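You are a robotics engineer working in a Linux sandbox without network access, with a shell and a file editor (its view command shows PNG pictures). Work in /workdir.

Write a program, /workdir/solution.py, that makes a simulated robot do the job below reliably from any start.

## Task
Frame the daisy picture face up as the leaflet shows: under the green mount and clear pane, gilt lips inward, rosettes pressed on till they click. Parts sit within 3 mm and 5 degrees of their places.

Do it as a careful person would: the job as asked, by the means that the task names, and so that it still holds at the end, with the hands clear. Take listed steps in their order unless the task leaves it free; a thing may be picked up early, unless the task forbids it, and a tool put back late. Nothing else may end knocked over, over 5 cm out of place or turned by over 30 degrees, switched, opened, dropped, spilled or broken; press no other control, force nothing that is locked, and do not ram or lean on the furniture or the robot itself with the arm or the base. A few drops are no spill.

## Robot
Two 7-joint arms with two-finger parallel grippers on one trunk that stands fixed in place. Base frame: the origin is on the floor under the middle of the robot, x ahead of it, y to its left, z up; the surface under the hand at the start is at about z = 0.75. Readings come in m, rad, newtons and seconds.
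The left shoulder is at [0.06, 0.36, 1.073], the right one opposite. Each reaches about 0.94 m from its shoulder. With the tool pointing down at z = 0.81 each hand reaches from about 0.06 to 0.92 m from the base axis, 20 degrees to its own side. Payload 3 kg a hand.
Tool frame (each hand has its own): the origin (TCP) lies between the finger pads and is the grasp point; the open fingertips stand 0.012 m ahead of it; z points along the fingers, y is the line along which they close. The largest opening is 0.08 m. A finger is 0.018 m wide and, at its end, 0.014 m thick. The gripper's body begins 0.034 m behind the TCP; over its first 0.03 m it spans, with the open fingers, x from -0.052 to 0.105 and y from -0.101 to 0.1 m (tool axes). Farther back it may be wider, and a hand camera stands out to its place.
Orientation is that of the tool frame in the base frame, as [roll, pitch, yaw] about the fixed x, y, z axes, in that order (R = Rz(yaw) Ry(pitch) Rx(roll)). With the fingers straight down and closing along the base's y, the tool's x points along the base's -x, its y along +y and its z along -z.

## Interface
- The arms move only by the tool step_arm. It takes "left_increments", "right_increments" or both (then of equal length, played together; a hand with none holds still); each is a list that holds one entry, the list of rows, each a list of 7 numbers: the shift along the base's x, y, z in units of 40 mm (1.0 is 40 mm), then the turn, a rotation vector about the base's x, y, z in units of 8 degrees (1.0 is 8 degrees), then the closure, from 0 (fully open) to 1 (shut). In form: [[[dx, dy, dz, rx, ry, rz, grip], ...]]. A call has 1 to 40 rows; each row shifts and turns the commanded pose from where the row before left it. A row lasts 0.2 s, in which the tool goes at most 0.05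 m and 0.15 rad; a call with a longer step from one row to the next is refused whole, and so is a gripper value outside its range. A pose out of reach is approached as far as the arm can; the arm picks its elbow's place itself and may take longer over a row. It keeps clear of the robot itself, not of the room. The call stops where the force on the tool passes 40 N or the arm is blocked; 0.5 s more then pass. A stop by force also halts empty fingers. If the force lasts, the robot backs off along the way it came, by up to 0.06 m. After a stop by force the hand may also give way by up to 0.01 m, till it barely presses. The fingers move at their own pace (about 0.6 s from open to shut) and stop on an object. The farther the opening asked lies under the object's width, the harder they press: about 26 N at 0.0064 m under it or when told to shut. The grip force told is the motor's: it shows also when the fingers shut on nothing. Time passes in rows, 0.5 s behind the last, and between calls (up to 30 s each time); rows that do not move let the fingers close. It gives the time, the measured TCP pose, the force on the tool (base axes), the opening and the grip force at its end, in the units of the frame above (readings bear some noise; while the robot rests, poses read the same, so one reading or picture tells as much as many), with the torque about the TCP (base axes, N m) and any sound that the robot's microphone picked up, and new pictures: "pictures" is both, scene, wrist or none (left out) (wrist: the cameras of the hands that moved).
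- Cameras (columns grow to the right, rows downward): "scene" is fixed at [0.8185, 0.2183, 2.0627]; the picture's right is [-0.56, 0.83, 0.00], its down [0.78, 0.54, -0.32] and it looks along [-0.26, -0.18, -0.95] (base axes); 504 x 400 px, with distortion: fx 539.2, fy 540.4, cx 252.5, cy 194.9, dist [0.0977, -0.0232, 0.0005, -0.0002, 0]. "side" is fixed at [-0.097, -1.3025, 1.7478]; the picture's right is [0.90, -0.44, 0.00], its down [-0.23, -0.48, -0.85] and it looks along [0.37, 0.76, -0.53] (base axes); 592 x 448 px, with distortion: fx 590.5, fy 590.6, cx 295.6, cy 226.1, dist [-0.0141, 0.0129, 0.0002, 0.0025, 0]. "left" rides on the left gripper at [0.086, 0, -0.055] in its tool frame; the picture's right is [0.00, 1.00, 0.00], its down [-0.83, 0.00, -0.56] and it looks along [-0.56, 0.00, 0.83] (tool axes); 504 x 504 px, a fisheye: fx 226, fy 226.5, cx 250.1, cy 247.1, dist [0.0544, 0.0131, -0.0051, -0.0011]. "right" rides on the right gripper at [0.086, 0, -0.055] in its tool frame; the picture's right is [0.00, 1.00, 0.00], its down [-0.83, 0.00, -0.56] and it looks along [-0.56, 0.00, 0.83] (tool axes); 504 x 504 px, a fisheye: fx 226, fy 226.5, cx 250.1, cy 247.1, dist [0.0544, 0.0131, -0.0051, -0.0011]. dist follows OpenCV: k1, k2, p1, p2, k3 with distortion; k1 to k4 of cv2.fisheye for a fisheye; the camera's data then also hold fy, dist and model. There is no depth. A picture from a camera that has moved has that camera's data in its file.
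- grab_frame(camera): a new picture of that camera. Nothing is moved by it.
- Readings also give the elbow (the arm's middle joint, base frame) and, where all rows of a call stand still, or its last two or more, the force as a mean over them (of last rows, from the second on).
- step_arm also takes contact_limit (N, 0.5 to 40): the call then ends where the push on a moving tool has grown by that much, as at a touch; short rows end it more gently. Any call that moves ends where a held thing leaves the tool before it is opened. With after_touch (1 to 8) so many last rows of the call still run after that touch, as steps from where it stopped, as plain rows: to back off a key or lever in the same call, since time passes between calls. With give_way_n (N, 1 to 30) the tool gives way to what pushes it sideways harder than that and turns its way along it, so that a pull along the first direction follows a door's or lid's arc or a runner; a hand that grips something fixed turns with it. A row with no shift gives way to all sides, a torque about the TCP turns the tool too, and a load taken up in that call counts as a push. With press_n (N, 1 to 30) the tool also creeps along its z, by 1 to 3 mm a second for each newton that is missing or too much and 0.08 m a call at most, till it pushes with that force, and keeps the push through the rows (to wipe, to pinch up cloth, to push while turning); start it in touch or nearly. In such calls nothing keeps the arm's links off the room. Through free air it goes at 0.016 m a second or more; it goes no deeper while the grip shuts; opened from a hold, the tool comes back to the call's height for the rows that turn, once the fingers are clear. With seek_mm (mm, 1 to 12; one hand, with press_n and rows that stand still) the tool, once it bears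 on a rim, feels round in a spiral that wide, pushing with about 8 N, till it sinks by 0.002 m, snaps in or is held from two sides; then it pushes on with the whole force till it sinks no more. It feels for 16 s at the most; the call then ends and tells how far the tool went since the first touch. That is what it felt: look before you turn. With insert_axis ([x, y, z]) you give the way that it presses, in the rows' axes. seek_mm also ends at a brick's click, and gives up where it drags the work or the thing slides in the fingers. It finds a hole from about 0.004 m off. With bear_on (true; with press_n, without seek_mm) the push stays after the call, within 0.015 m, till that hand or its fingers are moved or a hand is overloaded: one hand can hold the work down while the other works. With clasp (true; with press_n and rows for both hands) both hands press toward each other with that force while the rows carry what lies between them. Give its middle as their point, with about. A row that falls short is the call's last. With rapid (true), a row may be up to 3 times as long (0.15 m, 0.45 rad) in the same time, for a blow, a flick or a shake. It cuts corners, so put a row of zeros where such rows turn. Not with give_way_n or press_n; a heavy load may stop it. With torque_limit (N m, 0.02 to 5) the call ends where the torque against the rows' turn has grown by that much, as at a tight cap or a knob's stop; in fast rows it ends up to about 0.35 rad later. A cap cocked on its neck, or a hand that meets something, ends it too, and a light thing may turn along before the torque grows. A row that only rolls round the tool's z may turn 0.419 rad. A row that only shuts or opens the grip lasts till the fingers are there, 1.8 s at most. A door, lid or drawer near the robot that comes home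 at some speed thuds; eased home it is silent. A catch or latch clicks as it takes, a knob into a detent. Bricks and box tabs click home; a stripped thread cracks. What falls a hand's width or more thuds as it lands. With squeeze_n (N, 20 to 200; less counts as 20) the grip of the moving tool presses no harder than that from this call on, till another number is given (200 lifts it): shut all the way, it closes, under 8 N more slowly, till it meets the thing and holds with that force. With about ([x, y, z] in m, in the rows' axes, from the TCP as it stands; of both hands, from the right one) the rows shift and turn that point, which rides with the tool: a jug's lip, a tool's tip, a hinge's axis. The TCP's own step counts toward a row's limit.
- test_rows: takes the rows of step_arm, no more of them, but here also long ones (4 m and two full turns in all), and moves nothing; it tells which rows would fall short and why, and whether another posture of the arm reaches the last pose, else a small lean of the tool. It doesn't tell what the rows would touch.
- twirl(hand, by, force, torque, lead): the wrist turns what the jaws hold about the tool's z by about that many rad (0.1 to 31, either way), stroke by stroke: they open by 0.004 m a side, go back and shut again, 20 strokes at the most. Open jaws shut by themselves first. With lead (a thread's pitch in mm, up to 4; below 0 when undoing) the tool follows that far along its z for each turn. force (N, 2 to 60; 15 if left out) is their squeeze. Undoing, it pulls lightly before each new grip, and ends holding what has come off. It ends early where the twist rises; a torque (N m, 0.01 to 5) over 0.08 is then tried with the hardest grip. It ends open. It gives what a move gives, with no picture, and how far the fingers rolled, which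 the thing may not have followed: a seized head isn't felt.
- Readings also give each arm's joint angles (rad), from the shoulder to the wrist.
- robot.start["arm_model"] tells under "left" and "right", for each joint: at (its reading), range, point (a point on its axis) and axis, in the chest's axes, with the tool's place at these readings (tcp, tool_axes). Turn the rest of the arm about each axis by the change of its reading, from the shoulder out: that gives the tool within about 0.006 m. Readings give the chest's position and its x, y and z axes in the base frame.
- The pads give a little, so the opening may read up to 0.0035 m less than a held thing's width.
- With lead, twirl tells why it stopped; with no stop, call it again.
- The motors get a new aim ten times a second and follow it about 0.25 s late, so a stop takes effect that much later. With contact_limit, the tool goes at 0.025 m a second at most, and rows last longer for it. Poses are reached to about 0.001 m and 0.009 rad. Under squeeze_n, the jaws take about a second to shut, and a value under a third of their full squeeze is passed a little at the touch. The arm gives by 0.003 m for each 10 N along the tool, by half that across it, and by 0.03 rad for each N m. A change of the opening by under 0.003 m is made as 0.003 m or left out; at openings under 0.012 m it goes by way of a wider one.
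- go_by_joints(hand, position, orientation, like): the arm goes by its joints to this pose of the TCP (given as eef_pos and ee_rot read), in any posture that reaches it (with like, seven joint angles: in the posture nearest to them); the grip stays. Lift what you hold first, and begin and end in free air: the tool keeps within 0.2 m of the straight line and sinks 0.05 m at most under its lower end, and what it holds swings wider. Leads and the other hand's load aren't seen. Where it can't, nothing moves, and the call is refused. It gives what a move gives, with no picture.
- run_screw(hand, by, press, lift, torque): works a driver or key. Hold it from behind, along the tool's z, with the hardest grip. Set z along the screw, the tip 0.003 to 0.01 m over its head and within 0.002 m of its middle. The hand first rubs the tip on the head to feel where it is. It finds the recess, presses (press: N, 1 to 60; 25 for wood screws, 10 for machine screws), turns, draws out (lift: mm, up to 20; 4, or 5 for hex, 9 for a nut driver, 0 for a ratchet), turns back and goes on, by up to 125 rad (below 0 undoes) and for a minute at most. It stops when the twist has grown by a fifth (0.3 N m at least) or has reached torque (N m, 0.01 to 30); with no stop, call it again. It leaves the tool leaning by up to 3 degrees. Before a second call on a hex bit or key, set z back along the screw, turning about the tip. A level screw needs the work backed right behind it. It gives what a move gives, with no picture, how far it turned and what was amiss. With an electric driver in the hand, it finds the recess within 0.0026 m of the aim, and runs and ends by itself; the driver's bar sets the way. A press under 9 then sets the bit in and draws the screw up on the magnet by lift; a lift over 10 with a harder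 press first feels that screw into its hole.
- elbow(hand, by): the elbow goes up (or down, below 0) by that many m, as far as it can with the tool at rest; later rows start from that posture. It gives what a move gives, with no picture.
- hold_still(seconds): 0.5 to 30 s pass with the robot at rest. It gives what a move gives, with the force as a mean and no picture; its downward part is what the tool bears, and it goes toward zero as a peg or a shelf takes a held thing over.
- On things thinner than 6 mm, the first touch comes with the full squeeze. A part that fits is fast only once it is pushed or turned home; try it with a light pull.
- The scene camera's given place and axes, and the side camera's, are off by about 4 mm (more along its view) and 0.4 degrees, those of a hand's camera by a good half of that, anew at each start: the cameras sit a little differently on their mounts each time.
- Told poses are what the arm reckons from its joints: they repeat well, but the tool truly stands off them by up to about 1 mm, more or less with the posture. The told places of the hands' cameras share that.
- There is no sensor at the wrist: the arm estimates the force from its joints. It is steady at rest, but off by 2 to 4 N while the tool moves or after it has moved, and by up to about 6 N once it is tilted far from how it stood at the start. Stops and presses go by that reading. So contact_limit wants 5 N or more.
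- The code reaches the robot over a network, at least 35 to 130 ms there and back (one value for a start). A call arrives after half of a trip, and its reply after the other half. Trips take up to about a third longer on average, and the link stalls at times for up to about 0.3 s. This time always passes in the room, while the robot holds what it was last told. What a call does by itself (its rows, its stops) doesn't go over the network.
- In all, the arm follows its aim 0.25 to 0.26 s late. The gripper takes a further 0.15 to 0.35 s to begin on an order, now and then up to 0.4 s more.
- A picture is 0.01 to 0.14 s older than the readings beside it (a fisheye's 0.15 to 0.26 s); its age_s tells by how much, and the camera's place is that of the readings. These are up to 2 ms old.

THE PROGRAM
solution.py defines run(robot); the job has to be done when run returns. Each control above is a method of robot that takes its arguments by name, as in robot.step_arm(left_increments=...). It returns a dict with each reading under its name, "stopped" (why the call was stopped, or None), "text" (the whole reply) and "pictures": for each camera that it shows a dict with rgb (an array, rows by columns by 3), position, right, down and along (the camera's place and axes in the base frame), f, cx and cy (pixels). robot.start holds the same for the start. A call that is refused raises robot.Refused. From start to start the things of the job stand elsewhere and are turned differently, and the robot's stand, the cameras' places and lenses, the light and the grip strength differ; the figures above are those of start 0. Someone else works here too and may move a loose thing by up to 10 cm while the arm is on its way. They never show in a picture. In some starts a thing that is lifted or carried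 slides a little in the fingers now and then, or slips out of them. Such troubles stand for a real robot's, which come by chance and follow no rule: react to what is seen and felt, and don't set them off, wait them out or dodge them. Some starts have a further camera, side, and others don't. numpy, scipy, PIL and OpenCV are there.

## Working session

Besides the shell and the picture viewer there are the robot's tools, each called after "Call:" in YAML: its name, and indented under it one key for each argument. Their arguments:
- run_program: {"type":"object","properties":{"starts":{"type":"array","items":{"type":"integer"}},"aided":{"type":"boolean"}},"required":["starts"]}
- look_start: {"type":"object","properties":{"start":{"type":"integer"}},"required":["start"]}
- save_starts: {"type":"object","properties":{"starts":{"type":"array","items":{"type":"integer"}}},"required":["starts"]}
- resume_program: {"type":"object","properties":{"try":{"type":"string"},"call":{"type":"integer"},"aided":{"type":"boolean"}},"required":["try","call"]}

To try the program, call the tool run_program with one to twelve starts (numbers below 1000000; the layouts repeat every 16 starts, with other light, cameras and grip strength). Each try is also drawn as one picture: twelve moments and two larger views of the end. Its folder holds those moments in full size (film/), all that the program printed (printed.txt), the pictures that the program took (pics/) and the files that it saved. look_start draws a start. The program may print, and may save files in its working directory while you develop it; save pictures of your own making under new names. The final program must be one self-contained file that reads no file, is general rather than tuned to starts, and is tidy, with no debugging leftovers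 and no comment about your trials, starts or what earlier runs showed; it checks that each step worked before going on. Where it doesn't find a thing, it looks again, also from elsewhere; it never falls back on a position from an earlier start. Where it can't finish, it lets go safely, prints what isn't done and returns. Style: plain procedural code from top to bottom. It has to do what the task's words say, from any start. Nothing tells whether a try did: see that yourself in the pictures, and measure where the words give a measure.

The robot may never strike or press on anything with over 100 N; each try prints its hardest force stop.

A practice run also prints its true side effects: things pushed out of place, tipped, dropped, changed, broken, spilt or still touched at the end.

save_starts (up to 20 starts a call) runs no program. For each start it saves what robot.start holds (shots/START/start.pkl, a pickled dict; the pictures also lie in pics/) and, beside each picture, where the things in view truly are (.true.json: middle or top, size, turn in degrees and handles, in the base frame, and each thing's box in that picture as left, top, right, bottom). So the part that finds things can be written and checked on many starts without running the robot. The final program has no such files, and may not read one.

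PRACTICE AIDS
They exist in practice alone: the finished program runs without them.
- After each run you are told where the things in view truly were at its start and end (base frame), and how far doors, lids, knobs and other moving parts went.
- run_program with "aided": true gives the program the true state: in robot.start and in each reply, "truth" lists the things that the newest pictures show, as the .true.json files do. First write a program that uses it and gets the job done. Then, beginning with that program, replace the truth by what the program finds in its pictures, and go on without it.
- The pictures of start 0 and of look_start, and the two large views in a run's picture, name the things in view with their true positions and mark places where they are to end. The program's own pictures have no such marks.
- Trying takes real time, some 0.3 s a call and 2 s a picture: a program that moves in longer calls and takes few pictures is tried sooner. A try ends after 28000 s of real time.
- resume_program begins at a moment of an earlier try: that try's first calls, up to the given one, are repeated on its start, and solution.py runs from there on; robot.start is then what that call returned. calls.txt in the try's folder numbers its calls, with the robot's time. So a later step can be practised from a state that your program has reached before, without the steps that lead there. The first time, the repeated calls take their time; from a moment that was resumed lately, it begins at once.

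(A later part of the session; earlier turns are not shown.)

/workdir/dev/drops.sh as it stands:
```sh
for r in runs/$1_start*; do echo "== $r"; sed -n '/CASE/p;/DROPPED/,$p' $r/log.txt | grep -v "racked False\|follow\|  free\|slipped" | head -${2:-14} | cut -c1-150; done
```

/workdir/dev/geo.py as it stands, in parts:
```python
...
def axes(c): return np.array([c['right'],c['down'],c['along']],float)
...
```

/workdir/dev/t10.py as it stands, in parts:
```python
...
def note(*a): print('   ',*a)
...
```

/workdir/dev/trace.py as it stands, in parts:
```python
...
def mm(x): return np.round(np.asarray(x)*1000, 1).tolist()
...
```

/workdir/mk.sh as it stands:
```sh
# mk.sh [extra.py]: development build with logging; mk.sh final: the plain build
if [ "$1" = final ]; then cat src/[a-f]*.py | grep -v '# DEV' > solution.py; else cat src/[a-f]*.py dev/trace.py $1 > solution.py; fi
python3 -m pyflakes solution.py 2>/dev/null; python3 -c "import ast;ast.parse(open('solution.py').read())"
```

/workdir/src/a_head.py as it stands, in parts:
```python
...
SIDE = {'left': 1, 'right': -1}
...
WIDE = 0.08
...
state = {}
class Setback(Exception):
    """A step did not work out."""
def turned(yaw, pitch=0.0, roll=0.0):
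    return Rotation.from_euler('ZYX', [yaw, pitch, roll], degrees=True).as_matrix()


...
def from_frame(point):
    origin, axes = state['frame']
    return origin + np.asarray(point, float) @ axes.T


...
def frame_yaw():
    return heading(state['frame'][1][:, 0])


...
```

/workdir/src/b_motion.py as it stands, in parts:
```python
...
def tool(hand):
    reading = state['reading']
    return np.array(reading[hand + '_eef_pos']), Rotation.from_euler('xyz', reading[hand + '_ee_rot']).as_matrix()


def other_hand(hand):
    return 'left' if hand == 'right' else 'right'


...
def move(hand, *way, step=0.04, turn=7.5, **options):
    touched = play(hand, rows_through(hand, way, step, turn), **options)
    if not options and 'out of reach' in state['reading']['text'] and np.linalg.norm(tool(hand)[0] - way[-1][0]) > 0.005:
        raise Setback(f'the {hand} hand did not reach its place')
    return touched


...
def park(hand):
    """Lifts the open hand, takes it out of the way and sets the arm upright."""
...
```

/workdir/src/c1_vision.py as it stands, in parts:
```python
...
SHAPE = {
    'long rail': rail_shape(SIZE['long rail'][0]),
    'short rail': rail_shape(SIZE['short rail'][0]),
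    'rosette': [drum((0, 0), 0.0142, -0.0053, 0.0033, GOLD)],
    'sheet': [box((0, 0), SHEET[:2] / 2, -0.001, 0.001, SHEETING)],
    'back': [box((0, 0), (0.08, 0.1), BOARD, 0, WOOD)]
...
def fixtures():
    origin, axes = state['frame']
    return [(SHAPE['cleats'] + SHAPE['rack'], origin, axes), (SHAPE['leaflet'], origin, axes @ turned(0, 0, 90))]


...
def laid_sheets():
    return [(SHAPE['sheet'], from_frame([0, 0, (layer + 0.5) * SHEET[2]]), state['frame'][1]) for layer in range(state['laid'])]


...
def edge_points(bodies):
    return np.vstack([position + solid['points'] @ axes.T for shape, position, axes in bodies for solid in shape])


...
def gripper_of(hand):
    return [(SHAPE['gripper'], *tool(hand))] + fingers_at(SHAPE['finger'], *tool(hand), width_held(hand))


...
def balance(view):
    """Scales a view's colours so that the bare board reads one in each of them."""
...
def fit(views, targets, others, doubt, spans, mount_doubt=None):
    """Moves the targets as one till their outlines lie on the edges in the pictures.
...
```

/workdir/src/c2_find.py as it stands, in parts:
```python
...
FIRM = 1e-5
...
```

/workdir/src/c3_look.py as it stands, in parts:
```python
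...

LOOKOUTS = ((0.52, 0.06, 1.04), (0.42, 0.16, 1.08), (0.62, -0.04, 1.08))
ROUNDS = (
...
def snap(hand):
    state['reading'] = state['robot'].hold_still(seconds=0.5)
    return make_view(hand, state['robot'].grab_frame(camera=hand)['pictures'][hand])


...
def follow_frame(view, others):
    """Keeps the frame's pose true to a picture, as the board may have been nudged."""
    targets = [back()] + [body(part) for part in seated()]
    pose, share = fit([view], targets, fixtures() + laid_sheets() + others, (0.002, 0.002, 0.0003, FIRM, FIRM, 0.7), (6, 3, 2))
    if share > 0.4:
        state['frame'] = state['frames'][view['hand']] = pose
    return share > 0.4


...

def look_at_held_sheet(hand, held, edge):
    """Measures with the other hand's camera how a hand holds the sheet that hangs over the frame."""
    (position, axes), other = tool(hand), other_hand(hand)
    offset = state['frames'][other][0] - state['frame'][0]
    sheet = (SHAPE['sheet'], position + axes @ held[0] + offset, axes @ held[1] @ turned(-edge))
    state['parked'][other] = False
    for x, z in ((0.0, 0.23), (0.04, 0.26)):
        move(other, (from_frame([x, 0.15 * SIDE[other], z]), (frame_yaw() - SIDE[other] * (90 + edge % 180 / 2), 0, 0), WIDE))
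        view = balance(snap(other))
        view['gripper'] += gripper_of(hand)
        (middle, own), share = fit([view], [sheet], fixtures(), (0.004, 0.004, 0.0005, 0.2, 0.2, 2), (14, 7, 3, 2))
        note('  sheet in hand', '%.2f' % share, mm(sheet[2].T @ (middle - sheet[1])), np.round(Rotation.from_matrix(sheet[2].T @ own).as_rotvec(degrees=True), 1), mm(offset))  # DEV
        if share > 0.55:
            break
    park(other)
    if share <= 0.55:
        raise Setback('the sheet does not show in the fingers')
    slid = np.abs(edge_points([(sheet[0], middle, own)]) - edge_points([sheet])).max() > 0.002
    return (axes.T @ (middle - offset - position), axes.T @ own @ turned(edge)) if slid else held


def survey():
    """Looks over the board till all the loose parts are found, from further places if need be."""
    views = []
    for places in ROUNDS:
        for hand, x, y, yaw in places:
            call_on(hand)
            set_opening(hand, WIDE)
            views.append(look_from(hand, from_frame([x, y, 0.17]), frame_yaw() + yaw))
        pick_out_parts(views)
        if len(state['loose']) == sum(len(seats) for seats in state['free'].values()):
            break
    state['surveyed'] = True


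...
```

```bash
cd /workdir && python3 - <<'EOF'
import re
s=open('src/c3_look.py').read()
a=s.index('def look_at_held_sheet'); b=s.index('def survey')
s=s[:a]+'''def look_at_held_sheet(hand, held, edge):
    """Measures with the other hand's camera how a hand holds the sheet that hangs over the frame."""
    (position, axes), other = tool(hand), other_hand(hand)
    expected, frame = (position + axes @ held[0], axes @ held[1] @ turned(-edge)), state['frames'][other]
    state['parked'][other] = False
    for x, z in ((0.0, 0.23), (0.04, 0.26)):
        move(other, (from_frame([x, 0.15 * SIDE[other], z]), (frame_yaw() - SIDE[other] * (90 + edge % 180 / 2), 0, 0), WIDE))
        view = balance(snap(other))
        view['gripper'] += gripper_of(hand)
        sheet = (SHAPE['sheet'], expected[0] + frame[0] - state['frame'][0], expected[1])
        frame, _ = fit([view], [(SHAPE['back'], *frame)], fixtures() + laid_sheets() + [sheet], NUDGED, (6, 3, 2))
        offset = frame[0] - state['frame'][0]
        sheet = (SHAPE['sheet'], expected[0] + offset, expected[1])
        (middle, own), share = fit([view], [sheet], fixtures(), (0.004, 0.004, 0.0005, 0.2, 0.2, 2), (14, 7, 3, 2))
        note('  sheet in hand', '%.2f' % share, mm(sheet[2].T @ (middle - sheet[1])), np.round(Rotation.from_matrix(sheet[2].T @ own).as_rotvec(degrees=True), 1), mm(offset))  # DEV
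        if share > 0.55:
            break
    park(other)
    if share <= 0.55:
        raise Setback('the sheet does not show in the fingers')
    slid = np.abs(edge_points([(sheet[0], middle, own)]) - edge_points([sheet])).max() > 0.003
    return (axes.T @ (middle - offset - position), axes.T @ own @ turned(edge)) if slid else held


'''+s[b:]
s=s.replace("fixtures() + laid_sheets() + others, (0.002, 0.002, 0.0003, FIRM, FIRM, 0.7), (6, 3, 2))","fixtures() + laid_sheets() + others, NUDGED, (6, 3, 2))")
s=s.replace("LOOKOUTS = ","NUDGED = (0.002, 0.002, 0.0003, FIRM, FIRM, 0.7)\nLOOKOUTS = ")
open('src/c3_look.py','w').write(s)
EOF
sh mk.sh dev/x2.py; ls dev/taken; sh dev/drops.sh 019 16
```

```text
10_0_5
10_0_6
10_1_9
11_0_12
11_0_6
11_0_8
12_0_12
12_0_16
12_0_8
13_0_12
13_0_16
13_2_8
14_0_16
14_1_9
14_2_18
15_1_15
15_1_6
16_1_9
16_2_8
17_1_15
17_2_18
18_2_6
19_2_8
20_2_12
21_2_18
== runs/019_start15
   0.0 CASE [0.0, 12.0]
  88.6 DROPPED at [-9.1, 181.4, 195.1] [ -0.  -0. -22.]
 114.1   fallen 0.94 0.86 [5.2, 184.7, 38.5] [-5.5 -0.4 31.2]
 123.8   pinch right 90 [9.0e+01 2.5e-02 1.0e+00 5.6e+01 2.2e-02] [ 85. -31. -34.]
 137.4   jam 15.1 vs 20.2 [-2.9, -2.8, 3.0]
 142.2 RAISE next_step Setback('the fingers did not shut on the sheet')
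 168.8   fallen 0.98 0.98 [-9.5, 142.2, 23.9] [-20.6  11.    7.9]
 178.4   pinch right 90 [9.0e+01 0.0e+00 1.0e+00 4.8e+01 2.2e-02] [ 68.  -8. -31.]
 190.4   jam 14.8 vs 18.3 [0.7, 0.8, 3.8]
 205.0   sheet in hand 0.99 [3.9, -2.3, 0.1] [ 0. -0. -5.] [0.3, 0.5, 1.5]
 253.1   felt -0.2
 260.5   felt 0.0
 264.4 RECOVERED
== runs/019_start16
   0.0 CASE [2.0, 8.0]
 234.6 DROPPED at [-9.0, 300.2, 195.3] [  0.  -0. -11.]
 259.7   fallen 0.93 0.79 [8.3, 391.4, 6.2] [ -6.3  -0.1 -16.2]
 268.1   pinch left 90 [ 9.0e+01  0.0e+00 -1.0e+00  6.4e+01  2.2e-02] [-96. -16.  26.]
 285.4   jam 16.2 vs 21.8 [-1.0, 3.0, 4.6]
 305.0   sheet in hand 0.78 [7.1, 3.5, 0.2] [-0.1 -0.   2.9] [-0.2, 0.7, 0.6]
 341.5   felt -0.7
 349.4   felt -0.2
 353.5 RECOVERED
== runs/019_start19
   0.0 CASE [1.0, 9.0]
 156.7 DROPPED at [-10.8, 249.3, 195.6] [ -0.   0. -14.]
 179.0   fallen 0.92 0.77 [-10.6, 260.1, 97.4] [-0.4 -0.2 56.4]
 188.8   pinch left 90 [ 9.0e+01  0.0e+00 -1.0e+00  4.0e+01  2.2e-02] [-90.  56.  50.]
 188.8 RAISE move Refused('row 11 steps farther than a row can; nothing moved')
 212.7   fallen 0.92 0.77 [-10.6, 260.1, 97.6] [-0.4 -0.2 56.5]
 221.5   pinch left 90 [ 9.0e+01 -2.5e-02 -1.0e+00  4.0e+01  2.2e-02] [-90.  56.  50.]
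 221.5 RAISE move Refused('row 11 steps farther than a row can; nothing moved')
 244.5   fallen 0.92 0.77 [-10.6, 260.3, 97.4] [-0.4 -0.2 56.4]
 253.8   pinch left 90 [9.0e+01 0.0e+00 1.0e+00 4.8e+01 2.2e-02] [ 90. -56. -42.]
 268.1   jam 10.3 vs 18.3 [0.6, -2.8, 1.7]
 283.8   sheet in hand 0.94 [2.0, 2.4, 0.0] [0.  0.  3.1] [0.2, 1.1, 0.2]
 290.5    TEXT play ['left hand out of reach, approached as far as the arm can: row 1 (row 1: joint 6, 7 at its end (1 is at the sho']
 291.6    TEXT play ['left hand out of reach, approached as far as the arm can: row 3 (row 3: joint 6, 7 at its end (1 is at the sho']
 291.6 RAISE move Setback('the left hand did not reach its place')
 293.0    TEXT play ['left hand out of reach, approached as far as the arm can: row 4 (row 4: joint 6, 7 at its end (1 is at the sho']
== runs/019_start20
   0.0 CASE [2.0, 18.0]
 232.1 DROPPED at [-5.4, 165.8, 195.4] [ -0.   0. -22.]
 257.1   fallen 0.78 0.92 [-32.7, 185.4, 28.7] [ 1.3  0.6 17.5]
 264.8   pinch left 0 [ 0.0e+00  0.0e+00 -1.0e+00  1.6e+01  1.2e-02] [-179.   -1.   57.]
 278.1   jam 3.7 vs 5.3 [-2.2, -3.2, 3.0]
 289.0   sheet in hand 0.70 [0.0, -0.3, 0.1] [ 0.  -0.   0.3] [-0.2, 0.5, 0.3]
 316.6    TEXT play ['left hand out of reach, approached as far as the arm can: row 7 (row 7: joint 1 at its end (1 is at the should']
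 316.6 RAISE move Setback('the left hand did not reach its place')
 317.9    TEXT play ['left hand out of reach, approached as far as the arm can: row 4 (row 4: joint 1 at its end (1 is at the should']
 347.3   fallen 0.97 0.39 [-0.7, -0.7, 6.0] [-0.1 -0.3  0. ]
 347.3   fallen 0.97 0.39 [-0.7, -0.7, 6.0] [-0.1 -0.2  0. ]
 347.3   fallen 0.97 0.39 [-0.7, -0.8, 5.9] [-0.1 -0.2  0.1]
 360.8   fallen 0.97 0.38 [-0.6, -1.3, 5.1] [-0.1 -0.2  0.4]
 360.8   fallen 0.97 0.38 [-0.6, -1.3, 5.1] [-0.1 -0.2  0.5]
 360.8   fallen 0.97 0.38 [-0.6, -1.3, 5.1] [-0.1 -0.2  0.5]
 379.3   felt -0.2
== runs/019_start27
   0.0 CASE [1.0, 15.0]
 165.3 DROPPED at [-6.4, 175.8, 195.2] [  0.   0. -22.]
 191.1   fallen 0.96 0.99 [-29.9, 193.6, 20.4] [  4.5 -10.2   9.8]
 201.7   pinch left 90 [2.7e+02 5.0e-02 1.0e+00 5.6e+01 2.2e-02] [-84.  10. -24.]
 215.4   jam 11.5 vs 20.2 [0.3, 0.6, 1.9]
 220.6 RAISE next_step Setback('the fingers did not shut on the sheet')
 227.9    touch withdraw [0.2, -0.1, 38.4] [0.0, 1.0, 1.5]
 254.2   fallen 0.96 0.90 [-98.3, 174.5, 14.4] [  3.8 -16.6   0.1]
 264.6   pinch left 90 [2.7e+02 2.5e-02 1.0e+00 5.6e+01 2.2e-02] [-86.   0. -17.]
 278.0   jam 11.3 vs 20.2 [0.3, -1.0, 1.6]
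 302.0   sheet in hand 0.94 [8.8, -1.0, 0.0] [-0.   0.  -0.1] [-0.5, 0.8, 0.1]
 311.3    touch lay_sheet [-6.6, -0.4, 7.0] [0.8, -1.6, 1.1]
 311.3 RAISE next_step Setback('the sheet met something over the pocket')
 312.6    touch withdraw [-0.5, -0.5, 101.3] [1.0, -1.3, 1.4]
 341.8   fallen 0.96 0.82 [-17.2, 47.3, 13.3] [68.1 -5.5  2.3]
 351.9   pinch right 180 [0.0e+00 0.0e+00 1.0e+00 6.4e+01 2.2e-02] [ 68.  -5. -24.]
== runs/019_start28
   0.0 CASE [0.0, 16.0]
  96.8 DROPPED at [-4.9, 104.5, 194.2] [ -0.  -0. -22.]
 124.7   fallen 0.97 0.98 [15.1, 113.6, 18.2] [-12.7  -4.8   8.1]
 134.6   nudge left [-5.5, -24.4, -0.0] -102
 152.1    touch slide [-0.4, 1.0, 9.9] [1.6, -1.1, 0.3]
 171.2   fallen 0.97 0.97 [16.4, 90.5, 16.0] [-18.9  -7.1   2. ]
 181.4   nudge left [-14.6, -42.6, -0.0] 341
 214.3    touch slide [0.3, -0.1, 10.8] [-0.1, -1.3, -0.8]
 232.2   fallen 0.99 0.99 [2.8, 49.0, 13.9] [-18.6  -6.9   2.5]
 241.6   nudge left [23.7, -8.0, -0.0] 341
 267.6    touch slide [-0.2, -0.6, 12.6] [0.8, -0.6, -0.1]
 283.6   fallen 1.00 1.00 [23.4, 41.6, 13.5] [-17.9  -0.2   8.1]
 293.6   pinch left 0 [0.0e+00 1.9e-02 1.0e+00 6.4e+01 2.2e-02] [-18.  -0. -18.]
 311.5   jam 18.0 vs 21.8 [0.9, 0.6, 2.7]
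 326.0   sheet in hand 0.99 [-0.9, -7.5, 0.1] [-0.  0. -0.] [-0.2, -0.9, -1.8]
 359.1   felt 0.0
```

```bash
cd /workdir && rm -f dev/taken/* && for c in 30_0_20 31_0_26 32_1_24 33_1_32 34_2_30 35_2_38 36_0_12 37_1_9; do touch dev/cases/$c; done; ls dev/cases
```

```text
30_0_20
31_0_26
32_1_24
33_1_32
34_2_30
35_2_38
36_0_12
37_1_9
```

Call:
run_program:
  starts: [0,1,2,3,12,13,14,15]

```text
start 0: the program ran to its end; ended at 315 s after 142 calls; force stops 0; side effects: none; picture: runs/020_start0/film.png
truly, at the start (base frame, m): frame back middle [0.625, -0.03, 0.775], turned -90.0 degrees; finished daisy picture middle [0.615, 0.169, 0.851], turned 90.0 degrees; window mount middle [0.615, 0.224, 0.851], turned -90.0 degrees; acrylic pane middle [0.615, 0.269, 0.851], turned 90.0 degrees; long frame rail middle [0.68, -0.265, 0.769], turned -90.0 degrees; long frame rail middle [0.518, -0.358, 0.769], turned 176.0 degrees; short frame rail middle [0.563, -0.221, 0.769], turned -100.0 degrees; short frame rail middle [0.515, -0.265, 0.769], turned -90.0 degrees; corner rosette middle [0.446, 0.095, 0.763], turned -108.0 degrees; corner rosette middle [0.447, -0.065, 0.764], turned 141.0 degrees; corner rosette middle [0.634, -0.236, 0.768], turned 4.0 degrees; corner rosette middle [0.467, -0.182, 0.768], turned 103.0 degrees; framing drawing board middle [0.715, -0.03, 0.773], turned -90.0 degrees; leaflet middle [0.872, -0.03, 0.895], turned -90.0 degrees
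truly, at the end (base frame, m): frame back middle [0.628, -0.03, 0.775], turned -91.0 degrees; finished daisy picture middle [0.685, -0.023, 0.781], turned -95.0 degrees; window mount middle [0.618, 0.225, 0.851], turned -90.0 degrees; acrylic pane middle [0.619, 0.268, 0.851], turned 90.0 degrees; long frame rail middle [0.682, -0.265, 0.769], turned -90.0 degrees; long frame rail middle [0.52, -0.358, 0.769], turned 176.0 degrees; short frame rail middle [0.565, -0.221, 0.769], turned -100.0 degrees; short frame rail middle [0.517, -0.265, 0.769], turned -90.0 degrees; corner rosette middle [0.446, 0.095, 0.763], turned -108.0 degrees; corner rosette middle [0.448, -0.065, 0.763], turned 145.0 degrees; corner rosette middle [0.636, -0.236, 0.768], turned 4.0 degrees; corner rosette middle [0.469, -0.182, 0.768], turned 103.0 degrees
Setback: the part slipped out of the fingers
Setback: the fingers did not get hold of the fallen sheet
Setback: the fingers did not get hold of the fallen sheet
Setback: there is no way to take the fallen sheet
Not put in place: picture, mount, pane, long rail, long rail, short rail, short rail, rosette, rosette, rosette, rosette

start 1: the program crashed; ended at 378 s after 200 calls; force stops 0; side effects: none; picture: runs/020_start1/film.png
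truly, at the start (base frame, m): frame back middle [0.525, 0.02, 0.775], turned -90.0 degrees; finished daisy picture middle [0.515, 0.219, 0.851], turned 90.0 degrees; window mount middle [0.515, 0.274, 0.851], turned -90.0 degrees; acrylic pane middle [0.515, 0.319, 0.851], turned 90.0 degrees; long frame rail middle [0.649, -0.228, 0.769], turned 171.0 degrees; long frame rail middle [0.545, -0.119, 0.769], turned 4.0 degrees; short frame rail middle [0.47, -0.215, 0.769], turned -90.0 degrees; short frame rail middle [0.381, -0.194, 0.769], turned 125.0 degrees; corner rosette middle [0.365, 0.166, 0.768], turned 109.0 degrees; corner rosette middle [0.349, 0.069, 0.765], turned -86.0 degrees; corner rosette middle [0.367, -0.007, 0.768], turned -172.0 degrees; corner rosette middle [0.375, -0.075, 0.768], turned -132.0 degrees; framing drawing board middle [0.615, 0.02, 0.773], turned -90.0 degrees; leaflet middle [0.772, 0.02, 0.895], turned -90.0 degrees
truly, at the end (base frame, m): frame back middle [0.526, 0.019, 0.775], turned -90.0 degrees; finished daisy picture middle [0.526, 0.019, 0.769], turned -90.0 degrees; window mount middle [0.526, 0.019, 0.771], turned -90.0 degrees; acrylic pane middle [0.526, 0.037, 0.779], turned -90.0 degrees; long frame rail middle [0.649, -0.228, 0.769], turned 171.0 degrees; long frame rail middle [0.545, -0.117, 0.769], turned 4.0 degrees; short frame rail middle [0.47, -0.215, 0.769], turned -90.0 degrees; short frame rail middle [0.381, -0.194, 0.769], turned 125.0 degrees; corner rosette middle [0.365, 0.166, 0.768], turned 109.0 degrees; corner rosette middle [0.349, 0.069, 0.765], turned -86.0 degrees; corner rosette middle [0.367, -0.007, 0.768], turned -172.0 degrees; corner rosette middle [0.375, -0.075, 0.768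], turned -132.0 degrees; daisy card set middle [0.64, -0.657, 0.759], turned -93.0 degrees; teal gift box left front ear middle [0.659, -0.759, 0.751], turned to 0.0 degrees (shut 90.0, open 0.0)
truly, parts that move: teal gift box left front ear turns from 90 (shut) to 0 (open) degrees: 0 at the start, 0 to 0 on the way, 0 at the end
Setback: the part slipped out of the fingers
Setback: the fingers did not get hold of the fallen sheet
Setback: the fingers did not get hold of the fallen sheet
Traceback (most recent call last):
  File "solution.py", line 1628, in run
    try: _run(robot)
         ~~~~^^^^^^^
  File "solution.py", line 1564, in wrapper
    try: r = inner(*a, **k)
             ~~~~~^^^^^^^^^
  File "solution.py", line 1539, in run
    next_step()
    ~~~~~~~~~^^
  File "solution.py", line 1564, in wrapper
    try: r = inner(*a, **k)
             ~~~~~^^^^^^^^^
  File "solution.py", line 1521, in next_step
    put_in_sheet()
    ~~~~~~~~~~~~^^
  File "solution.py", line 1624, in put_in_sheet
    _put()
    ~~~~^^
  File "solution.py", line 1362, in put_in_sheet
    recover_sheet()
    ~~~~~~~~~~~~~^^
  File "solution.py", line 1350, in recover_sheet
    plan = first_feasible(nudges(*pose))
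  File "solution.py", line 1330, in first_feasible
    for plan in islice(plans, 25):
                ~~~~~~^^^^^^^^^^^
  File "solution.py", line 1317, in nudges
    onto_others = to_frame(slid)[1] > to_frame(middle)[1] + 0.005 and not clear_of([(SHAPE['sheet'], slid, axes)], waiting_sheets(), 0)
                                                                          ~~~~~~~~^^^^^^^^^^^^^^^^^^^^^^^^^^^^^^^^^^^^^^^^^^^^^^^^^^^^^
  File "solution.py", line 387, in clear_of
    or reaches_into(edge_points(others), own, margin))
                    ~~~~~~~~~~~^^^^^^^^
  File "solution.py", line 372, in edge_points
    return np.vstack([position + solid['points'] @ axes.T for shape, position, axes in bodies for solid in shape])
           ~~~~~~~~~^^^^^^^^^^^^^^^^^^^^^^^^^^^^^^^^^^^^^^^^^^^^^^^^^^^^^^^^^^^^^^^^^^^^^^^^^^^^^^^^^^^^^^^^^^^^^^
ValueError: need at least one array to concatenate

start 2: the program ran to its end; ended at 374 s after 144 calls; force stops 0; side effects: none; picture: runs/020_start2/film.png
truly, at the start (base frame, m): frame back middle [0.625, 0.07, 0.775], turned -90.0 degrees; finished daisy picture middle [0.615, 0.269, 0.851], turned 90.0 degrees; window mount middle [0.615, 0.324, 0.851], turned -90.0 degrees; acrylic pane middle [0.615, 0.369, 0.851], turned 90.0 degrees; long frame rail middle [0.758, -0.207, 0.769], turned 10.0 degrees; long frame rail middle [0.625, -0.165, 0.769], turned -90.0 degrees; short frame rail middle [0.57, -0.165, 0.769], turned -90.0 degrees; short frame rail middle [0.499, -0.224, 0.769], turned -69.0 degrees; corner rosette middle [0.496, 0.241, 0.768], turned 113.0 degrees; corner rosette middle [0.495, -0.019, 0.768], turned -104.0 degrees; corner rosette middle [0.464, 0.048, 0.768], turned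 47.0 degrees; corner rosette middle [0.676, -0.108, 0.768], turned 127.0 degrees; framing drawing board middle [0.715, 0.07, 0.773], turned -90.0 degrees; leaflet middle [0.872, 0.07, 0.895], turned -90.0 degrees
truly, at the end (base frame, m): frame back middle [0.624, 0.07, 0.775], turned -90.0 degrees; finished daisy picture middle [0.647, 0.075, 0.78], turned -89.0 degrees; window mount middle [0.615, 0.324, 0.851], turned -90.0 degrees; acrylic pane middle [0.615, 0.369, 0.851], turned 90.0 degrees; long frame rail middle [0.758, -0.207, 0.769], turned 10.0 degrees; long frame rail middle [0.625, -0.165, 0.769], turned -90.0 degrees; short frame rail middle [0.57, -0.165, 0.769], turned -90.0 degrees; short frame rail middle [0.499, -0.224, 0.769], turned -69.0 degrees; corner rosette middle [0.496, 0.241, 0.768], turned 113.0 degrees; corner rosette middle [0.495, -0.019, 0.768], turned -104.0 degrees; corner rosette middle [0.464, 0.048, 0.768], turned 47.0 degrees; corner rosette middle [0.676, -0.108, 0.768], turned 127.0 degrees
Setback: the part slipped out of the fingers
Setback: there is no way to take the fallen sheet
Setback: there is no way to take the fallen sheet
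Setback: there is no way to take the fallen sheet
Not put in place: picture, mount, pane, long rail, long rail, short rail, short rail, rosette, rosette, rosette, rosette

start 3: the program ran to its end; ended at 275 s after 135 calls; force stops 0; side effects: none; picture: runs/020_start3/film.png
truly, at the start (base frame, m): frame back middle [0.525, 0.07, 0.775], turned -90.0 degrees; finished daisy picture middle [0.515, 0.268, 0.851], turned 90.0 degrees; window mount middle [0.515, 0.324, 0.851], turned -90.0 degrees; acrylic pane middle [0.515, 0.368, 0.851], turned 90.0 degrees; long frame rail middle [0.628, -0.239, 0.769], turned 20.0 degrees; long frame rail middle [0.525, -0.165, 0.769], turned -90.0 degrees; short frame rail middle [0.457, -0.152, 0.769], turned -124.0 degrees; short frame rail middle [0.361, -0.208, 0.769], turned 107.0 degrees; corner rosette middle [0.396, 0.233, 0.768], turned 26.0 degrees; corner rosette middle [0.384, -0.022, 0.768], turned -180.0 degrees; corner rosette middle [0.464, -0.067, 0.768], turned 86.0 degrees; corner rosette middle [0.347, -0.114, 0.763], turned -151.0 degrees; leaflet middle [0.772, 0.07, 0.895], turned -90.0 degrees; framing drawing board middle [0.615, 0.07, 0.773], turned -90.0 degrees
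truly, at the end (base frame, m): frame back middle [0.526, 0.069, 0.775], turned -90.0 degrees; finished daisy picture middle [0.525, 0.069, 0.769], turned -90.0 degrees; window mount middle [0.526, 0.069, 0.771], turned -90.0 degrees; acrylic pane middle [0.515, 0.368, 0.851], turned 90.0 degrees; long frame rail middle [0.628, -0.239, 0.769], turned 20.0 degrees; long frame rail middle [0.525, -0.165, 0.769], turned -90.0 degrees; short frame rail middle [0.457, -0.152, 0.769], turned -124.0 degrees; short frame rail middle [0.361, -0.208, 0.769], turned 107.0 degrees; corner rosette middle [0.396, 0.233, 0.768], turned 26.0 degrees; corner rosette middle [0.384, -0.022, 0.768], turned -180.0 degrees; corner rosette middle [0.464, -0.067, 0.768], turned 86.0 degrees; corner rosette middle [0.347, -0.114, 0.763], turned -151.0 degrees; daisy card set middle [0.64, -0.607, 0.759], turned -93.0 degrees; teal gift box left front ear middle [0.659, -0.71, 0.751], turned to 0.0 degrees (shut 90.0, open 0.0)
truly, parts that move: teal gift box left front ear turns from 90 (shut) to 0 (open) degrees: 0 at the start, 0 to 0 on the way, 0 at the end
Setback: the part slipped out of the fingers
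RECOVERED

start 12: the program ran to its end; ended at 279 s after 141 calls; force stops 0; side effects: none; picture: runs/020_start12/film.png
truly, at the start (base frame, m): frame back middle [0.525, -0.08, 0.775], turned -90.0 degrees; finished daisy picture middle [0.515, 0.119, 0.851], turned 90.0 degrees; window mount middle [0.515, 0.174, 0.851], turned -90.0 degrees; acrylic pane middle [0.515, 0.219, 0.851], turned 90.0 degrees; long frame rail middle [0.645, -0.37, 0.769], turned 41.0 degrees; long frame rail middle [0.525, -0.315, 0.769], turned -90.0 degrees; short frame rail middle [0.456, -0.354, 0.769], turned 78.0 degrees; short frame rail middle [0.344, -0.314, 0.757], turned -90.0 degrees; corner rosette middle [0.391, 0.104, 0.768], turned -76.0 degrees; corner rosette middle [0.349, -0.037, 0.765], turned 59.0 degrees; corner rosette middle [0.359, -0.121, 0.768], turned -110.0 degrees; corner rosette middle [0.479, -0.22, 0.768], turned 52.0 degrees; leaflet middle [0.772, -0.08, 0.895], turned -90.0 degrees; framing drawing board middle [0.615, -0.08, 0.773], turned -90.0 degrees
truly, at the end (base frame, m): frame back middle [0.526, -0.08, 0.775], turned -90.0 degrees; finished daisy picture middle [0.525, -0.081, 0.769], turned -90.0 degrees; window mount middle [0.527, -0.081, 0.771], turned -90.0 degrees; acrylic pane middle [0.515, 0.223, 0.851], turned -90.0 degrees; long frame rail middle [0.645, -0.37, 0.769], turned 41.0 degrees; long frame rail middle [0.525, -0.315, 0.769], turned -90.0 degrees; short frame rail middle [0.456, -0.354, 0.769], turned 78.0 degrees; short frame rail middle [0.344, -0.314, 0.757], turned -90.0 degrees; corner rosette middle [0.391, 0.104, 0.768], turned -76.0 degrees; corner rosette middle [0.349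, -0.037, 0.765], turned 59.0 degrees; corner rosette middle [0.359, -0.121, 0.768], turned -110.0 degrees; corner rosette middle [0.479, -0.22, 0.768], turned 52.0 degrees; daisy card set middle [0.64, -0.757, 0.759], turned -93.0 degrees
Setback: the part slipped out of the fingers
RECOVERED

start 13: the program ran to its end; ended at 565 s after 246 calls; force stops 0; side effects: none; picture: runs/020_start13/film.png
truly, at the start (base frame, m): frame back middle [0.575, 0.07, 0.775], turned -90.0 degrees; finished daisy picture middle [0.565, 0.269, 0.851], turned 90.0 degrees; window mount middle [0.565, 0.324, 0.851], turned -90.0 degrees; acrylic pane middle [0.565, 0.369, 0.851], turned 90.0 degrees; long frame rail middle [0.724, -0.193, 0.769], turned -11.0 degrees; long frame rail middle [0.575, -0.165, 0.769], turned -90.0 degrees; short frame rail middle [0.463, -0.067, 0.769], turned 10.0 degrees; short frame rail middle [0.465, -0.165, 0.769], turned -90.0 degrees; corner rosette middle [0.424, 0.338, 0.768], turned 156.0 degrees; corner rosette middle [0.398, -0.221, 0.764], turned 67.0 degrees; corner rosette middle [0.619, -0.126, 0.768], turned -85.0 degrees; corner rosette middle [0.409, -0.17, 0.768], turned -22.0 degrees; framing drawing board middle [0.665, 0.07, 0.773], turned -90.0 degrees; leaflet middle [0.822, 0.07, 0.895], turned -90.0 degrees
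truly, at the end (base frame, m): frame back middle [0.562, 0.059, 0.775], turned -88.0 degrees; finished daisy picture middle [0.547, 0.253, 0.809], turned -104.0 degrees; window mount middle [0.545, 0.313, 0.851], turned -88.0 degrees; acrylic pane middle [0.544, 0.357, 0.851], turned 92.0 degrees; long frame rail middle [0.719, -0.2, 0.769], turned -10.0 degrees; long frame rail middle [0.569, -0.176, 0.769], turned -88.0 degrees; short frame rail middle [0.454, -0.081, 0.769], turned 12.0 degrees; short frame rail middle [0.459, -0.179, 0.769], turned -88.0 degrees; corner rosette middle [0.404, 0.322, 0.768], turned 158.0 degrees; corner rosette middle [0.383, -0.228, 0.756], turned 55.0 degrees; corner rosette middle [0.612, -0.136, 0.768], turned -84.0 degrees; corner rosette middle [0.403, -0.186, 0.768], turned -20.0 degrees; daisy card set middle [0.69, -0.607, 0.759], turned -93.0 degrees
Setback: the part slipped out of the fingers
Setback: the picture does not lie flat in the pocket
Setback: the picture does not lie flat in the pocket
Setback: the fingers did not get hold of the fallen sheet
Not put in place: picture, mount, pane, long rail, long rail, short rail, short rail, rosette, rosette, rosette, rosette

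start 14: the program crashed; ended at 312 s after 166 calls; force stops 0; side effects: none; picture: runs/020_start14/film.png
truly, at the start (base frame, m): frame back middle [0.475, -0.03, 0.775], turned -90.0 degrees; finished daisy picture middle [0.465, 0.169, 0.851], turned 90.0 degrees; window mount middle [0.465, 0.224, 0.851], turned -90.0 degrees; acrylic pane middle [0.465, 0.269, 0.851], turned 90.0 degrees; long frame rail middle [0.573, -0.34, 0.769], turned 77.0 degrees; long frame rail middle [0.467, -0.22, 0.769], turned 84.0 degrees; short frame rail middle [0.42, -0.265, 0.769], turned -90.0 degrees; short frame rail middle [0.348, -0.279, 0.769], turned -123.0 degrees; corner rosette middle [0.32, 0.176, 0.768], turned 114.0 degrees; corner rosette middle [0.341, 0.002, 0.768], turned -90.0 degrees; corner rosette middle [0.296, -0.038, 0.763], turned 109.0 degrees; corner rosette middle [0.334, -0.1, 0.768], turned 6.0 degrees; leaflet middle [0.722, -0.03, 0.895], turned -90.0 degrees; framing drawing board middle [0.565, -0.03, 0.773], turned -90.0 degrees
truly, at the end (base frame, m): frame back middle [0.475, -0.031, 0.775], turned -90.0 degrees; finished daisy picture middle [0.475, -0.031, 0.769], turned -90.0 degrees; window mount middle [0.475, -0.031, 0.771], turned -90.0 degrees; acrylic pane middle [0.503, -0.015, 0.782], turned -84.0 degrees; long frame rail middle [0.573, -0.34, 0.769], turned 77.0 degrees; long frame rail middle [0.467, -0.22, 0.769], turned 84.0 degrees; short frame rail middle [0.42, -0.265, 0.769], turned -90.0 degrees; short frame rail middle [0.348, -0.279, 0.769], turned -123.0 degrees; corner rosette middle [0.32, 0.176, 0.768], turned 114.0 degrees; corner rosette middle [0.341, 0.002, 0.768], turned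 -90.0 degrees; corner rosette middle [0.296, -0.038, 0.763], turned 108.0 degrees; corner rosette middle [0.334, -0.1, 0.768], turned 6.0 degrees; daisy card set middle [0.59, -0.707, 0.759], turned -93.0 degrees; red paint tin middle [0.69, -0.707, 0.76], turned -87.0 degrees; teal gift box left front ear middle [0.609, -0.809, 0.751], turned to 0.0 degrees (shut 90.0, open 0.0)
truly, parts that move: teal gift box left front ear turns from 90 (shut) to 0 (open) degrees: 0 at the start, 0 to 0 on the way, 0 at the end
Setback: the part slipped out of the fingers
Setback: the fingers did not get hold of the fallen sheet
Traceback (most recent call last):
  File "solution.py", line 1628, in run
    try: _run(robot)
         ~~~~^^^^^^^
  File "solution.py", line 1564, in wrapper
    try: r = inner(*a, **k)
             ~~~~~^^^^^^^^^
  File "solution.py", line 1539, in run
    next_step()
    ~~~~~~~~~^^
  File "solution.py", line 1564, in wrapper
    try: r = inner(*a, **k)
             ~~~~~^^^^^^^^^
  File "solution.py", line 1521, in next_step
    put_in_sheet()
    ~~~~~~~~~~~~^^
  File "solution.py", line 1624, in put_in_sheet
    _put()
    ~~~~^^
  File "solution.py", line 1362, in put_in_sheet
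    recover_sheet()
    ~~~~~~~~~~~~~^^
  File "solution.py", line 1350, in recover_sheet
    plan = first_feasible(nudges(*pose))
  File "solution.py", line 1330, in first_feasible
    for plan in islice(plans, 25):
                ~~~~~~^^^^^^^^^^^
  File "solution.py", line 1317, in nudges
    onto_others = to_frame(slid)[1] > to_frame(middle)[1] + 0.005 and not clear_of([(SHAPE['sheet'], slid, axes)], waiting_sheets(), 0)
                                                                          ~~~~~~~~^^^^^^^^^^^^^^^^^^^^^^^^^^^^^^^^^^^^^^^^^^^^^^^^^^^^^
  File "solution.py", line 387, in clear_of
    or reaches_into(edge_points(others), own, margin))
                    ~~~~~~~~~~~^^^^^^^^
  File "solution.py", line 372, in edge_points
    return np.vstack([position + solid['points'] @ axes.T for shape, position, axes in bodies for solid in shape])
           ~~~~~~~~~^^^^^^^^^^^^^^^^^^^^^^^^^^^^^^^^^^^^^^^^^^^^^^^^^^^^^^^^^^^^^^^^^^^^^^^^^^^^^^^^^^^^^^^^^^^^^^
ValueError: need at least one array to concatenate

start 15: the program ran to its end; ended at 371 s after 162 calls; force stops 0; side effects: none; picture: runs/020_start15/film.png
truly, at the start (base frame, m): frame back middle [0.675, -0.03, 0.775], turned -90.0 degrees; finished daisy picture middle [0.665, 0.169, 0.851], turned 90.0 degrees; window mount middle [0.665, 0.224, 0.851], turned -90.0 degrees; acrylic pane middle [0.665, 0.269, 0.851], turned 90.0 degrees; long frame rail middle [0.73, -0.265, 0.769], turned -90.0 degrees; long frame rail middle [0.675, -0.265, 0.769], turned -90.0 degrees; short frame rail middle [0.571, -0.207, 0.769], turned -19.0 degrees; short frame rail middle [0.559, -0.327, 0.769], turned 91.0 degrees; corner rosette middle [0.518, 0.056, 0.768], turned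 85.0 degrees; corner rosette middle [0.498, 0.008, 0.764], turned -157.0 degrees; corner rosette middle [0.51, -0.087, 0.768], turned 148.0 degrees; corner rosette middle [0.626, -0.276, 0.768], turned 12.0 degrees
truly, at the end (base frame, m): frame back middle [0.676, -0.03, 0.775], turned -90.0 degrees; finished daisy picture middle [0.676, -0.03, 0.769], turned -90.0 degrees; window mount middle [0.716, 0.038, 0.771], turned -99.0 degrees; acrylic pane middle [0.665, 0.269, 0.851], turned 90.0 degrees; long frame rail middle [0.73, -0.265, 0.769], turned -90.0 degrees; long frame rail middle [0.675, -0.265, 0.769], turned -90.0 degrees; short frame rail middle [0.571, -0.207, 0.769], turned -19.0 degrees; short frame rail middle [0.559, -0.327, 0.769], turned 91.0 degrees; corner rosette middle [0.518, 0.056, 0.768], turned 85.0 degrees; corner rosette middle [0.497, 0.008, 0.764], turned -157.0 degrees; corner rosette middle [0.51, -0.087, 0.768], turned 148.0 degrees; corner rosette middle [0.626, -0.276, 0.768], turned 12.0 degrees
Setback: the part slipped out of the fingers
Setback: there is no way to take the fallen sheet
Setback: there is no way to take the fallen sheet
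Setback: there is no way to take the fallen sheet
Not put in place: mount, pane, long rail, long rail, short rail, short rail, rosette, rosette, rosette, rosette
```

```bash
cd /workdir && sh dev/drops.sh 020 22
```

```text
== runs/020_start0
   0.0 CASE [0.0, 20.0]
  94.2 DROPPED at [0.2, 28.9, 195.0] [  0.   0. -22.]
 122.5   fallen 1.00 1.00 [-0.5, 65.1, 12.9] [ 0.4 -0.4  7.8]
 132.9   pinch right 90 [9.0e+01 5.0e-02 1.0e+00 6.4e+01 1.2e-02] [ 90.  -8. -26.]
 152.6 RAISE next_step Setback('the fingers did not get hold of the fallen sheet')
 180.4   fallen 1.00 1.00 [16.2, 71.5, 13.5] [ 4.6 -7.6  2.7]
 190.5   nudge left [53.3, -45.4, -0.0] 5
 231.6    touch slide [0.3, -0.9, 13.0] [-0.1, 0.1, 2.3]
 249.7   fallen 1.00 1.00 [63.7, 31.9, 15.6] [ 4.9 -6.8  4.6]
 260.0   pinch left 0 [0.0e+00 3.8e-02 1.0e+00 6.4e+01 1.8e-02] [  5.  -7. -21.]
 278.5 RAISE next_step Setback('the fingers did not get hold of the fallen sheet')
 305.0   fallen 1.00 1.00 [60.0, 6.4, 13.6] [-5.4 -3.6  5.3]
 314.6 RAISE next_step Setback('there is no way to take the fallen sheet')
 314.6 END ['picture', 'mount', 'pane', 'long rail', 'long rail', 'short rail', 'short rail', 'rosette', 'rosette', 'rosette', 'rosette']
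== runs/020_start1
   0.0 CASE [2.0, 38.0]
 239.1 DROPPED at [3.9, 55.5, 120.2] [ -4.   0. -48.]
 265.2   fallen 0.67 0.54 [0.0, 15.4, 17.4] [ 1.  -1.5 -7.9]
 273.0   pinch left 0 [ 1.8e+02  0.0e+00 -1.0e+00  4.8e+01  1.8e-02] [ 1. -2. 34.]
 290.9 RAISE next_step Setback('the fingers did not get hold of the fallen sheet')
 315.5   fallen 0.69 0.57 [-0.8, 26.3, 29.5] [ 1.3 -4.2 -5. ]
 323.4   pinch left 0 [1.8e+02 0.0e+00 1.0e+00 4.8e+01 1.8e-02] [-179.    4.  -37.]
 343.2 RAISE next_step Setback('the fingers did not get hold of the fallen sheet')
 369.9   fallen 0.91 0.58 [0.1, 15.0, 9.5] [ 0.1 -0.   3.6]
 377.7 RAISE next_step ValueError('need at least one array to concatenate')
== runs/020_start12
   0.0 CASE [1.0, 9.0]
 159.3 DROPPED at [-11.4, 248.2, 194.3] [  0.   0. -15.]
 185.0   fallen 0.96 0.78 [-10.3, 259.1, 98.3] [-0.1  0.1 55.6]
 195.4   pinch left 90 [ 9.0e+01  0.0e+00 -1.0e+00  3.2e+01  1.8e-02] [-90.  56.  58.]
 209.6   jam 7.1 vs 13.2 [7.8, -3.4, 2.8]
 213.0   swung 2.1
 225.1   sheet in hand 0.94 [-4.1, -2.5, -0.1] [ 0.   0.  -0.8] [1.0, 0.1, 0.1]
 261.4   felt 0.0
 268.8   felt 0.0
 273.0 RECOVERED
== runs/020_start13
   0.0 CASE [0.0, 12.0]
  90.7 DROPPED at [-8.9, 180.7, 196.1] [ -0.  -0. -22.]
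 116.9   fallen 0.92 0.86 [4.8, 186.2, 39.3] [-8.2 -0.2 31.9]
 126.6   nudge left [-24.7, 3.6, 0.0] 82
 139.6    touch slide [0.3, -0.5, 16.5] [0.0, 0.1, 0.5]
 156.8   fallen 0.91 0.71 [-7.3, 190.7, 39.7] [-11.   -0.1  32.2]
 168.6   nudge left [-24.5, 4.8, 0.0] 79
 181.0    touch slide [0.1, -1.0, 16.2] [0.1, 0.0, 0.2]
 198.5   fallen 0.88 0.71 [-10.1, 194.5, 40.4] [-15.5  -0.1  32.8]
 208.5   nudge left [-6.7, -24.1, -0.0] 75
 221.4    touch slide [0.7, 1.1, 17.8] [0.4, 0.3, -0.5]
 239.0   fallen 0.88 0.72 [-10.2, 193.8, 40.2] [-15.4  -0.1  32.7]
 248.2   nudge right [-6.7, -24.1, -0.0] 75
 261.1    touch slide [-0.5, 0.1, 17.3] [-0.2, -0.2, 2.7]
 283.6   felt -2.1
 291.9   felt -1.8
 291.9 RAISE next_step Setback('the picture does not lie flat in the pocket')
 319.4   fallen 0.88 0.72 [-10.3, 193.6, 40.6] [-15.4  -0.1  32.9]
 328.9   nudge right [-21.7, -12.3, -0.0] 75
 343.7    touch slide [0.2, 0.3, 17.2] [0.3, -1.1, 1.1]
 364.9   fallen 0.89 0.73 [-10.3, 193.8, 40.6] [-15.4  -0.   32.7]
 375.2   nudge left [12.4, -21.7, -0.0] 75
== runs/020_start14
   0.0 CASE [2.0, 30.0]
 227.0 DROPPED at [-0.9, 41.8, 170.1] [  0.  -0. -33.]
 253.2   fallen 0.73 0.61 [1.0, 13.4, 20.1] [-0.3 -0.2  2.2]
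 260.8   pinch right 90 [9.0e+01 5.0e-02 1.0e+00 6.4e+01 1.2e-02] [ 90.  -2. -26.]
 279.0 RAISE next_step Setback('the fingers did not get hold of the fallen sheet')
 303.2   fallen 0.78 0.64 [27.2, 16.9, 16.1] [ 5.9 -1.7  5.1]
 311.5 RAISE next_step ValueError('need at least one array to concatenate')
== runs/020_start15
   0.0 CASE [1.0, 24.0]
 159.9 DROPPED at [-0.1, 32.2, 187.8] [  0.  -0. -24.]
 186.2   fallen 0.95 0.85 [20.6, 54.0, 11.7] [-7.2 -3.6  3. ]
 196.9   nudge left [19.7, 15.3, 0.0] -97
 221.2    touch slide [-0.2, -1.2, 7.5] [-1.6, 0.5, 1.7]
 238.8   fallen 1.00 0.94 [41.0, 67.4, 3.3] [-9.   0.4 -1. ]
 250.9 RAISE next_step Setback('there is no way to take the fallen sheet')
 300.4   fallen 1.00 0.94 [41.1, 67.3, 2.9] [-9.   0.4 -1. ]
 310.1 RAISE next_step Setback('there is no way to take the fallen sheet')
 360.2   fallen 1.00 0.95 [41.1, 67.1, 2.8] [-8.9  0.4 -0.9]
 370.5 RAISE next_step Setback('there is no way to take the fallen sheet')
 370.5 END ['mount', 'pane', 'long rail', 'long rail', 'short rail', 'short rail', 'rosette', 'rosette', 'rosette', 'rosette']
== runs/020_start2
   0.0 CASE [0.0, 26.0]
  93.0 DROPPED at [-2.4, 42.6, 168.0] [  0.  -0. -35.]
 119.3   fallen 1.00 0.98 [7.5, 24.9, 12.4] [-4.  -7.3  2.1]
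 128.7   nudge left [44.9, -3.1, -0.0] 356
 166.2    touch slide [0.6, 0.4, 13.0] [1.3, 0.1, 2.7]
 183.2   fallen 1.00 1.00 [47.2, 21.3, 13.8] [-3.7 -4.1  5.5]
 192.4   nudge left [-33.8, -29.7, -0.0] -93
 223.8    touch slide [0.1, -0.9, 13.0] [0.5, 0.5, 1.9]
 243.0   fallen 0.99 1.00 [22.1, 4.6, 12.2] [ 0.4 -2.6  5.1]
 252.1 RAISE next_step Setback('there is no way to take the fallen sheet')
 303.4   fallen 1.00 0.99 [22.0, 4.4, 12.3] [ 0.4 -2.6  5.1]
 313.5 RAISE next_step Setback('there is no way to take the fallen sheet')
 364.2   fallen 0.99 1.00 [22.0, 4.6, 12.6] [ 0.4 -2.6  5.1]
 373.5 RAISE next_step Setback('there is no way to take the fallen sheet')
 373.5 END ['picture', 'mount', 'pane', 'long rail', 'long rail', 'short rail', 'short rail', 'rosette', 'rosette', 'rosette', 'rosette']
== runs/020_start3
   0.0 CASE [1.0, 32.0]
```

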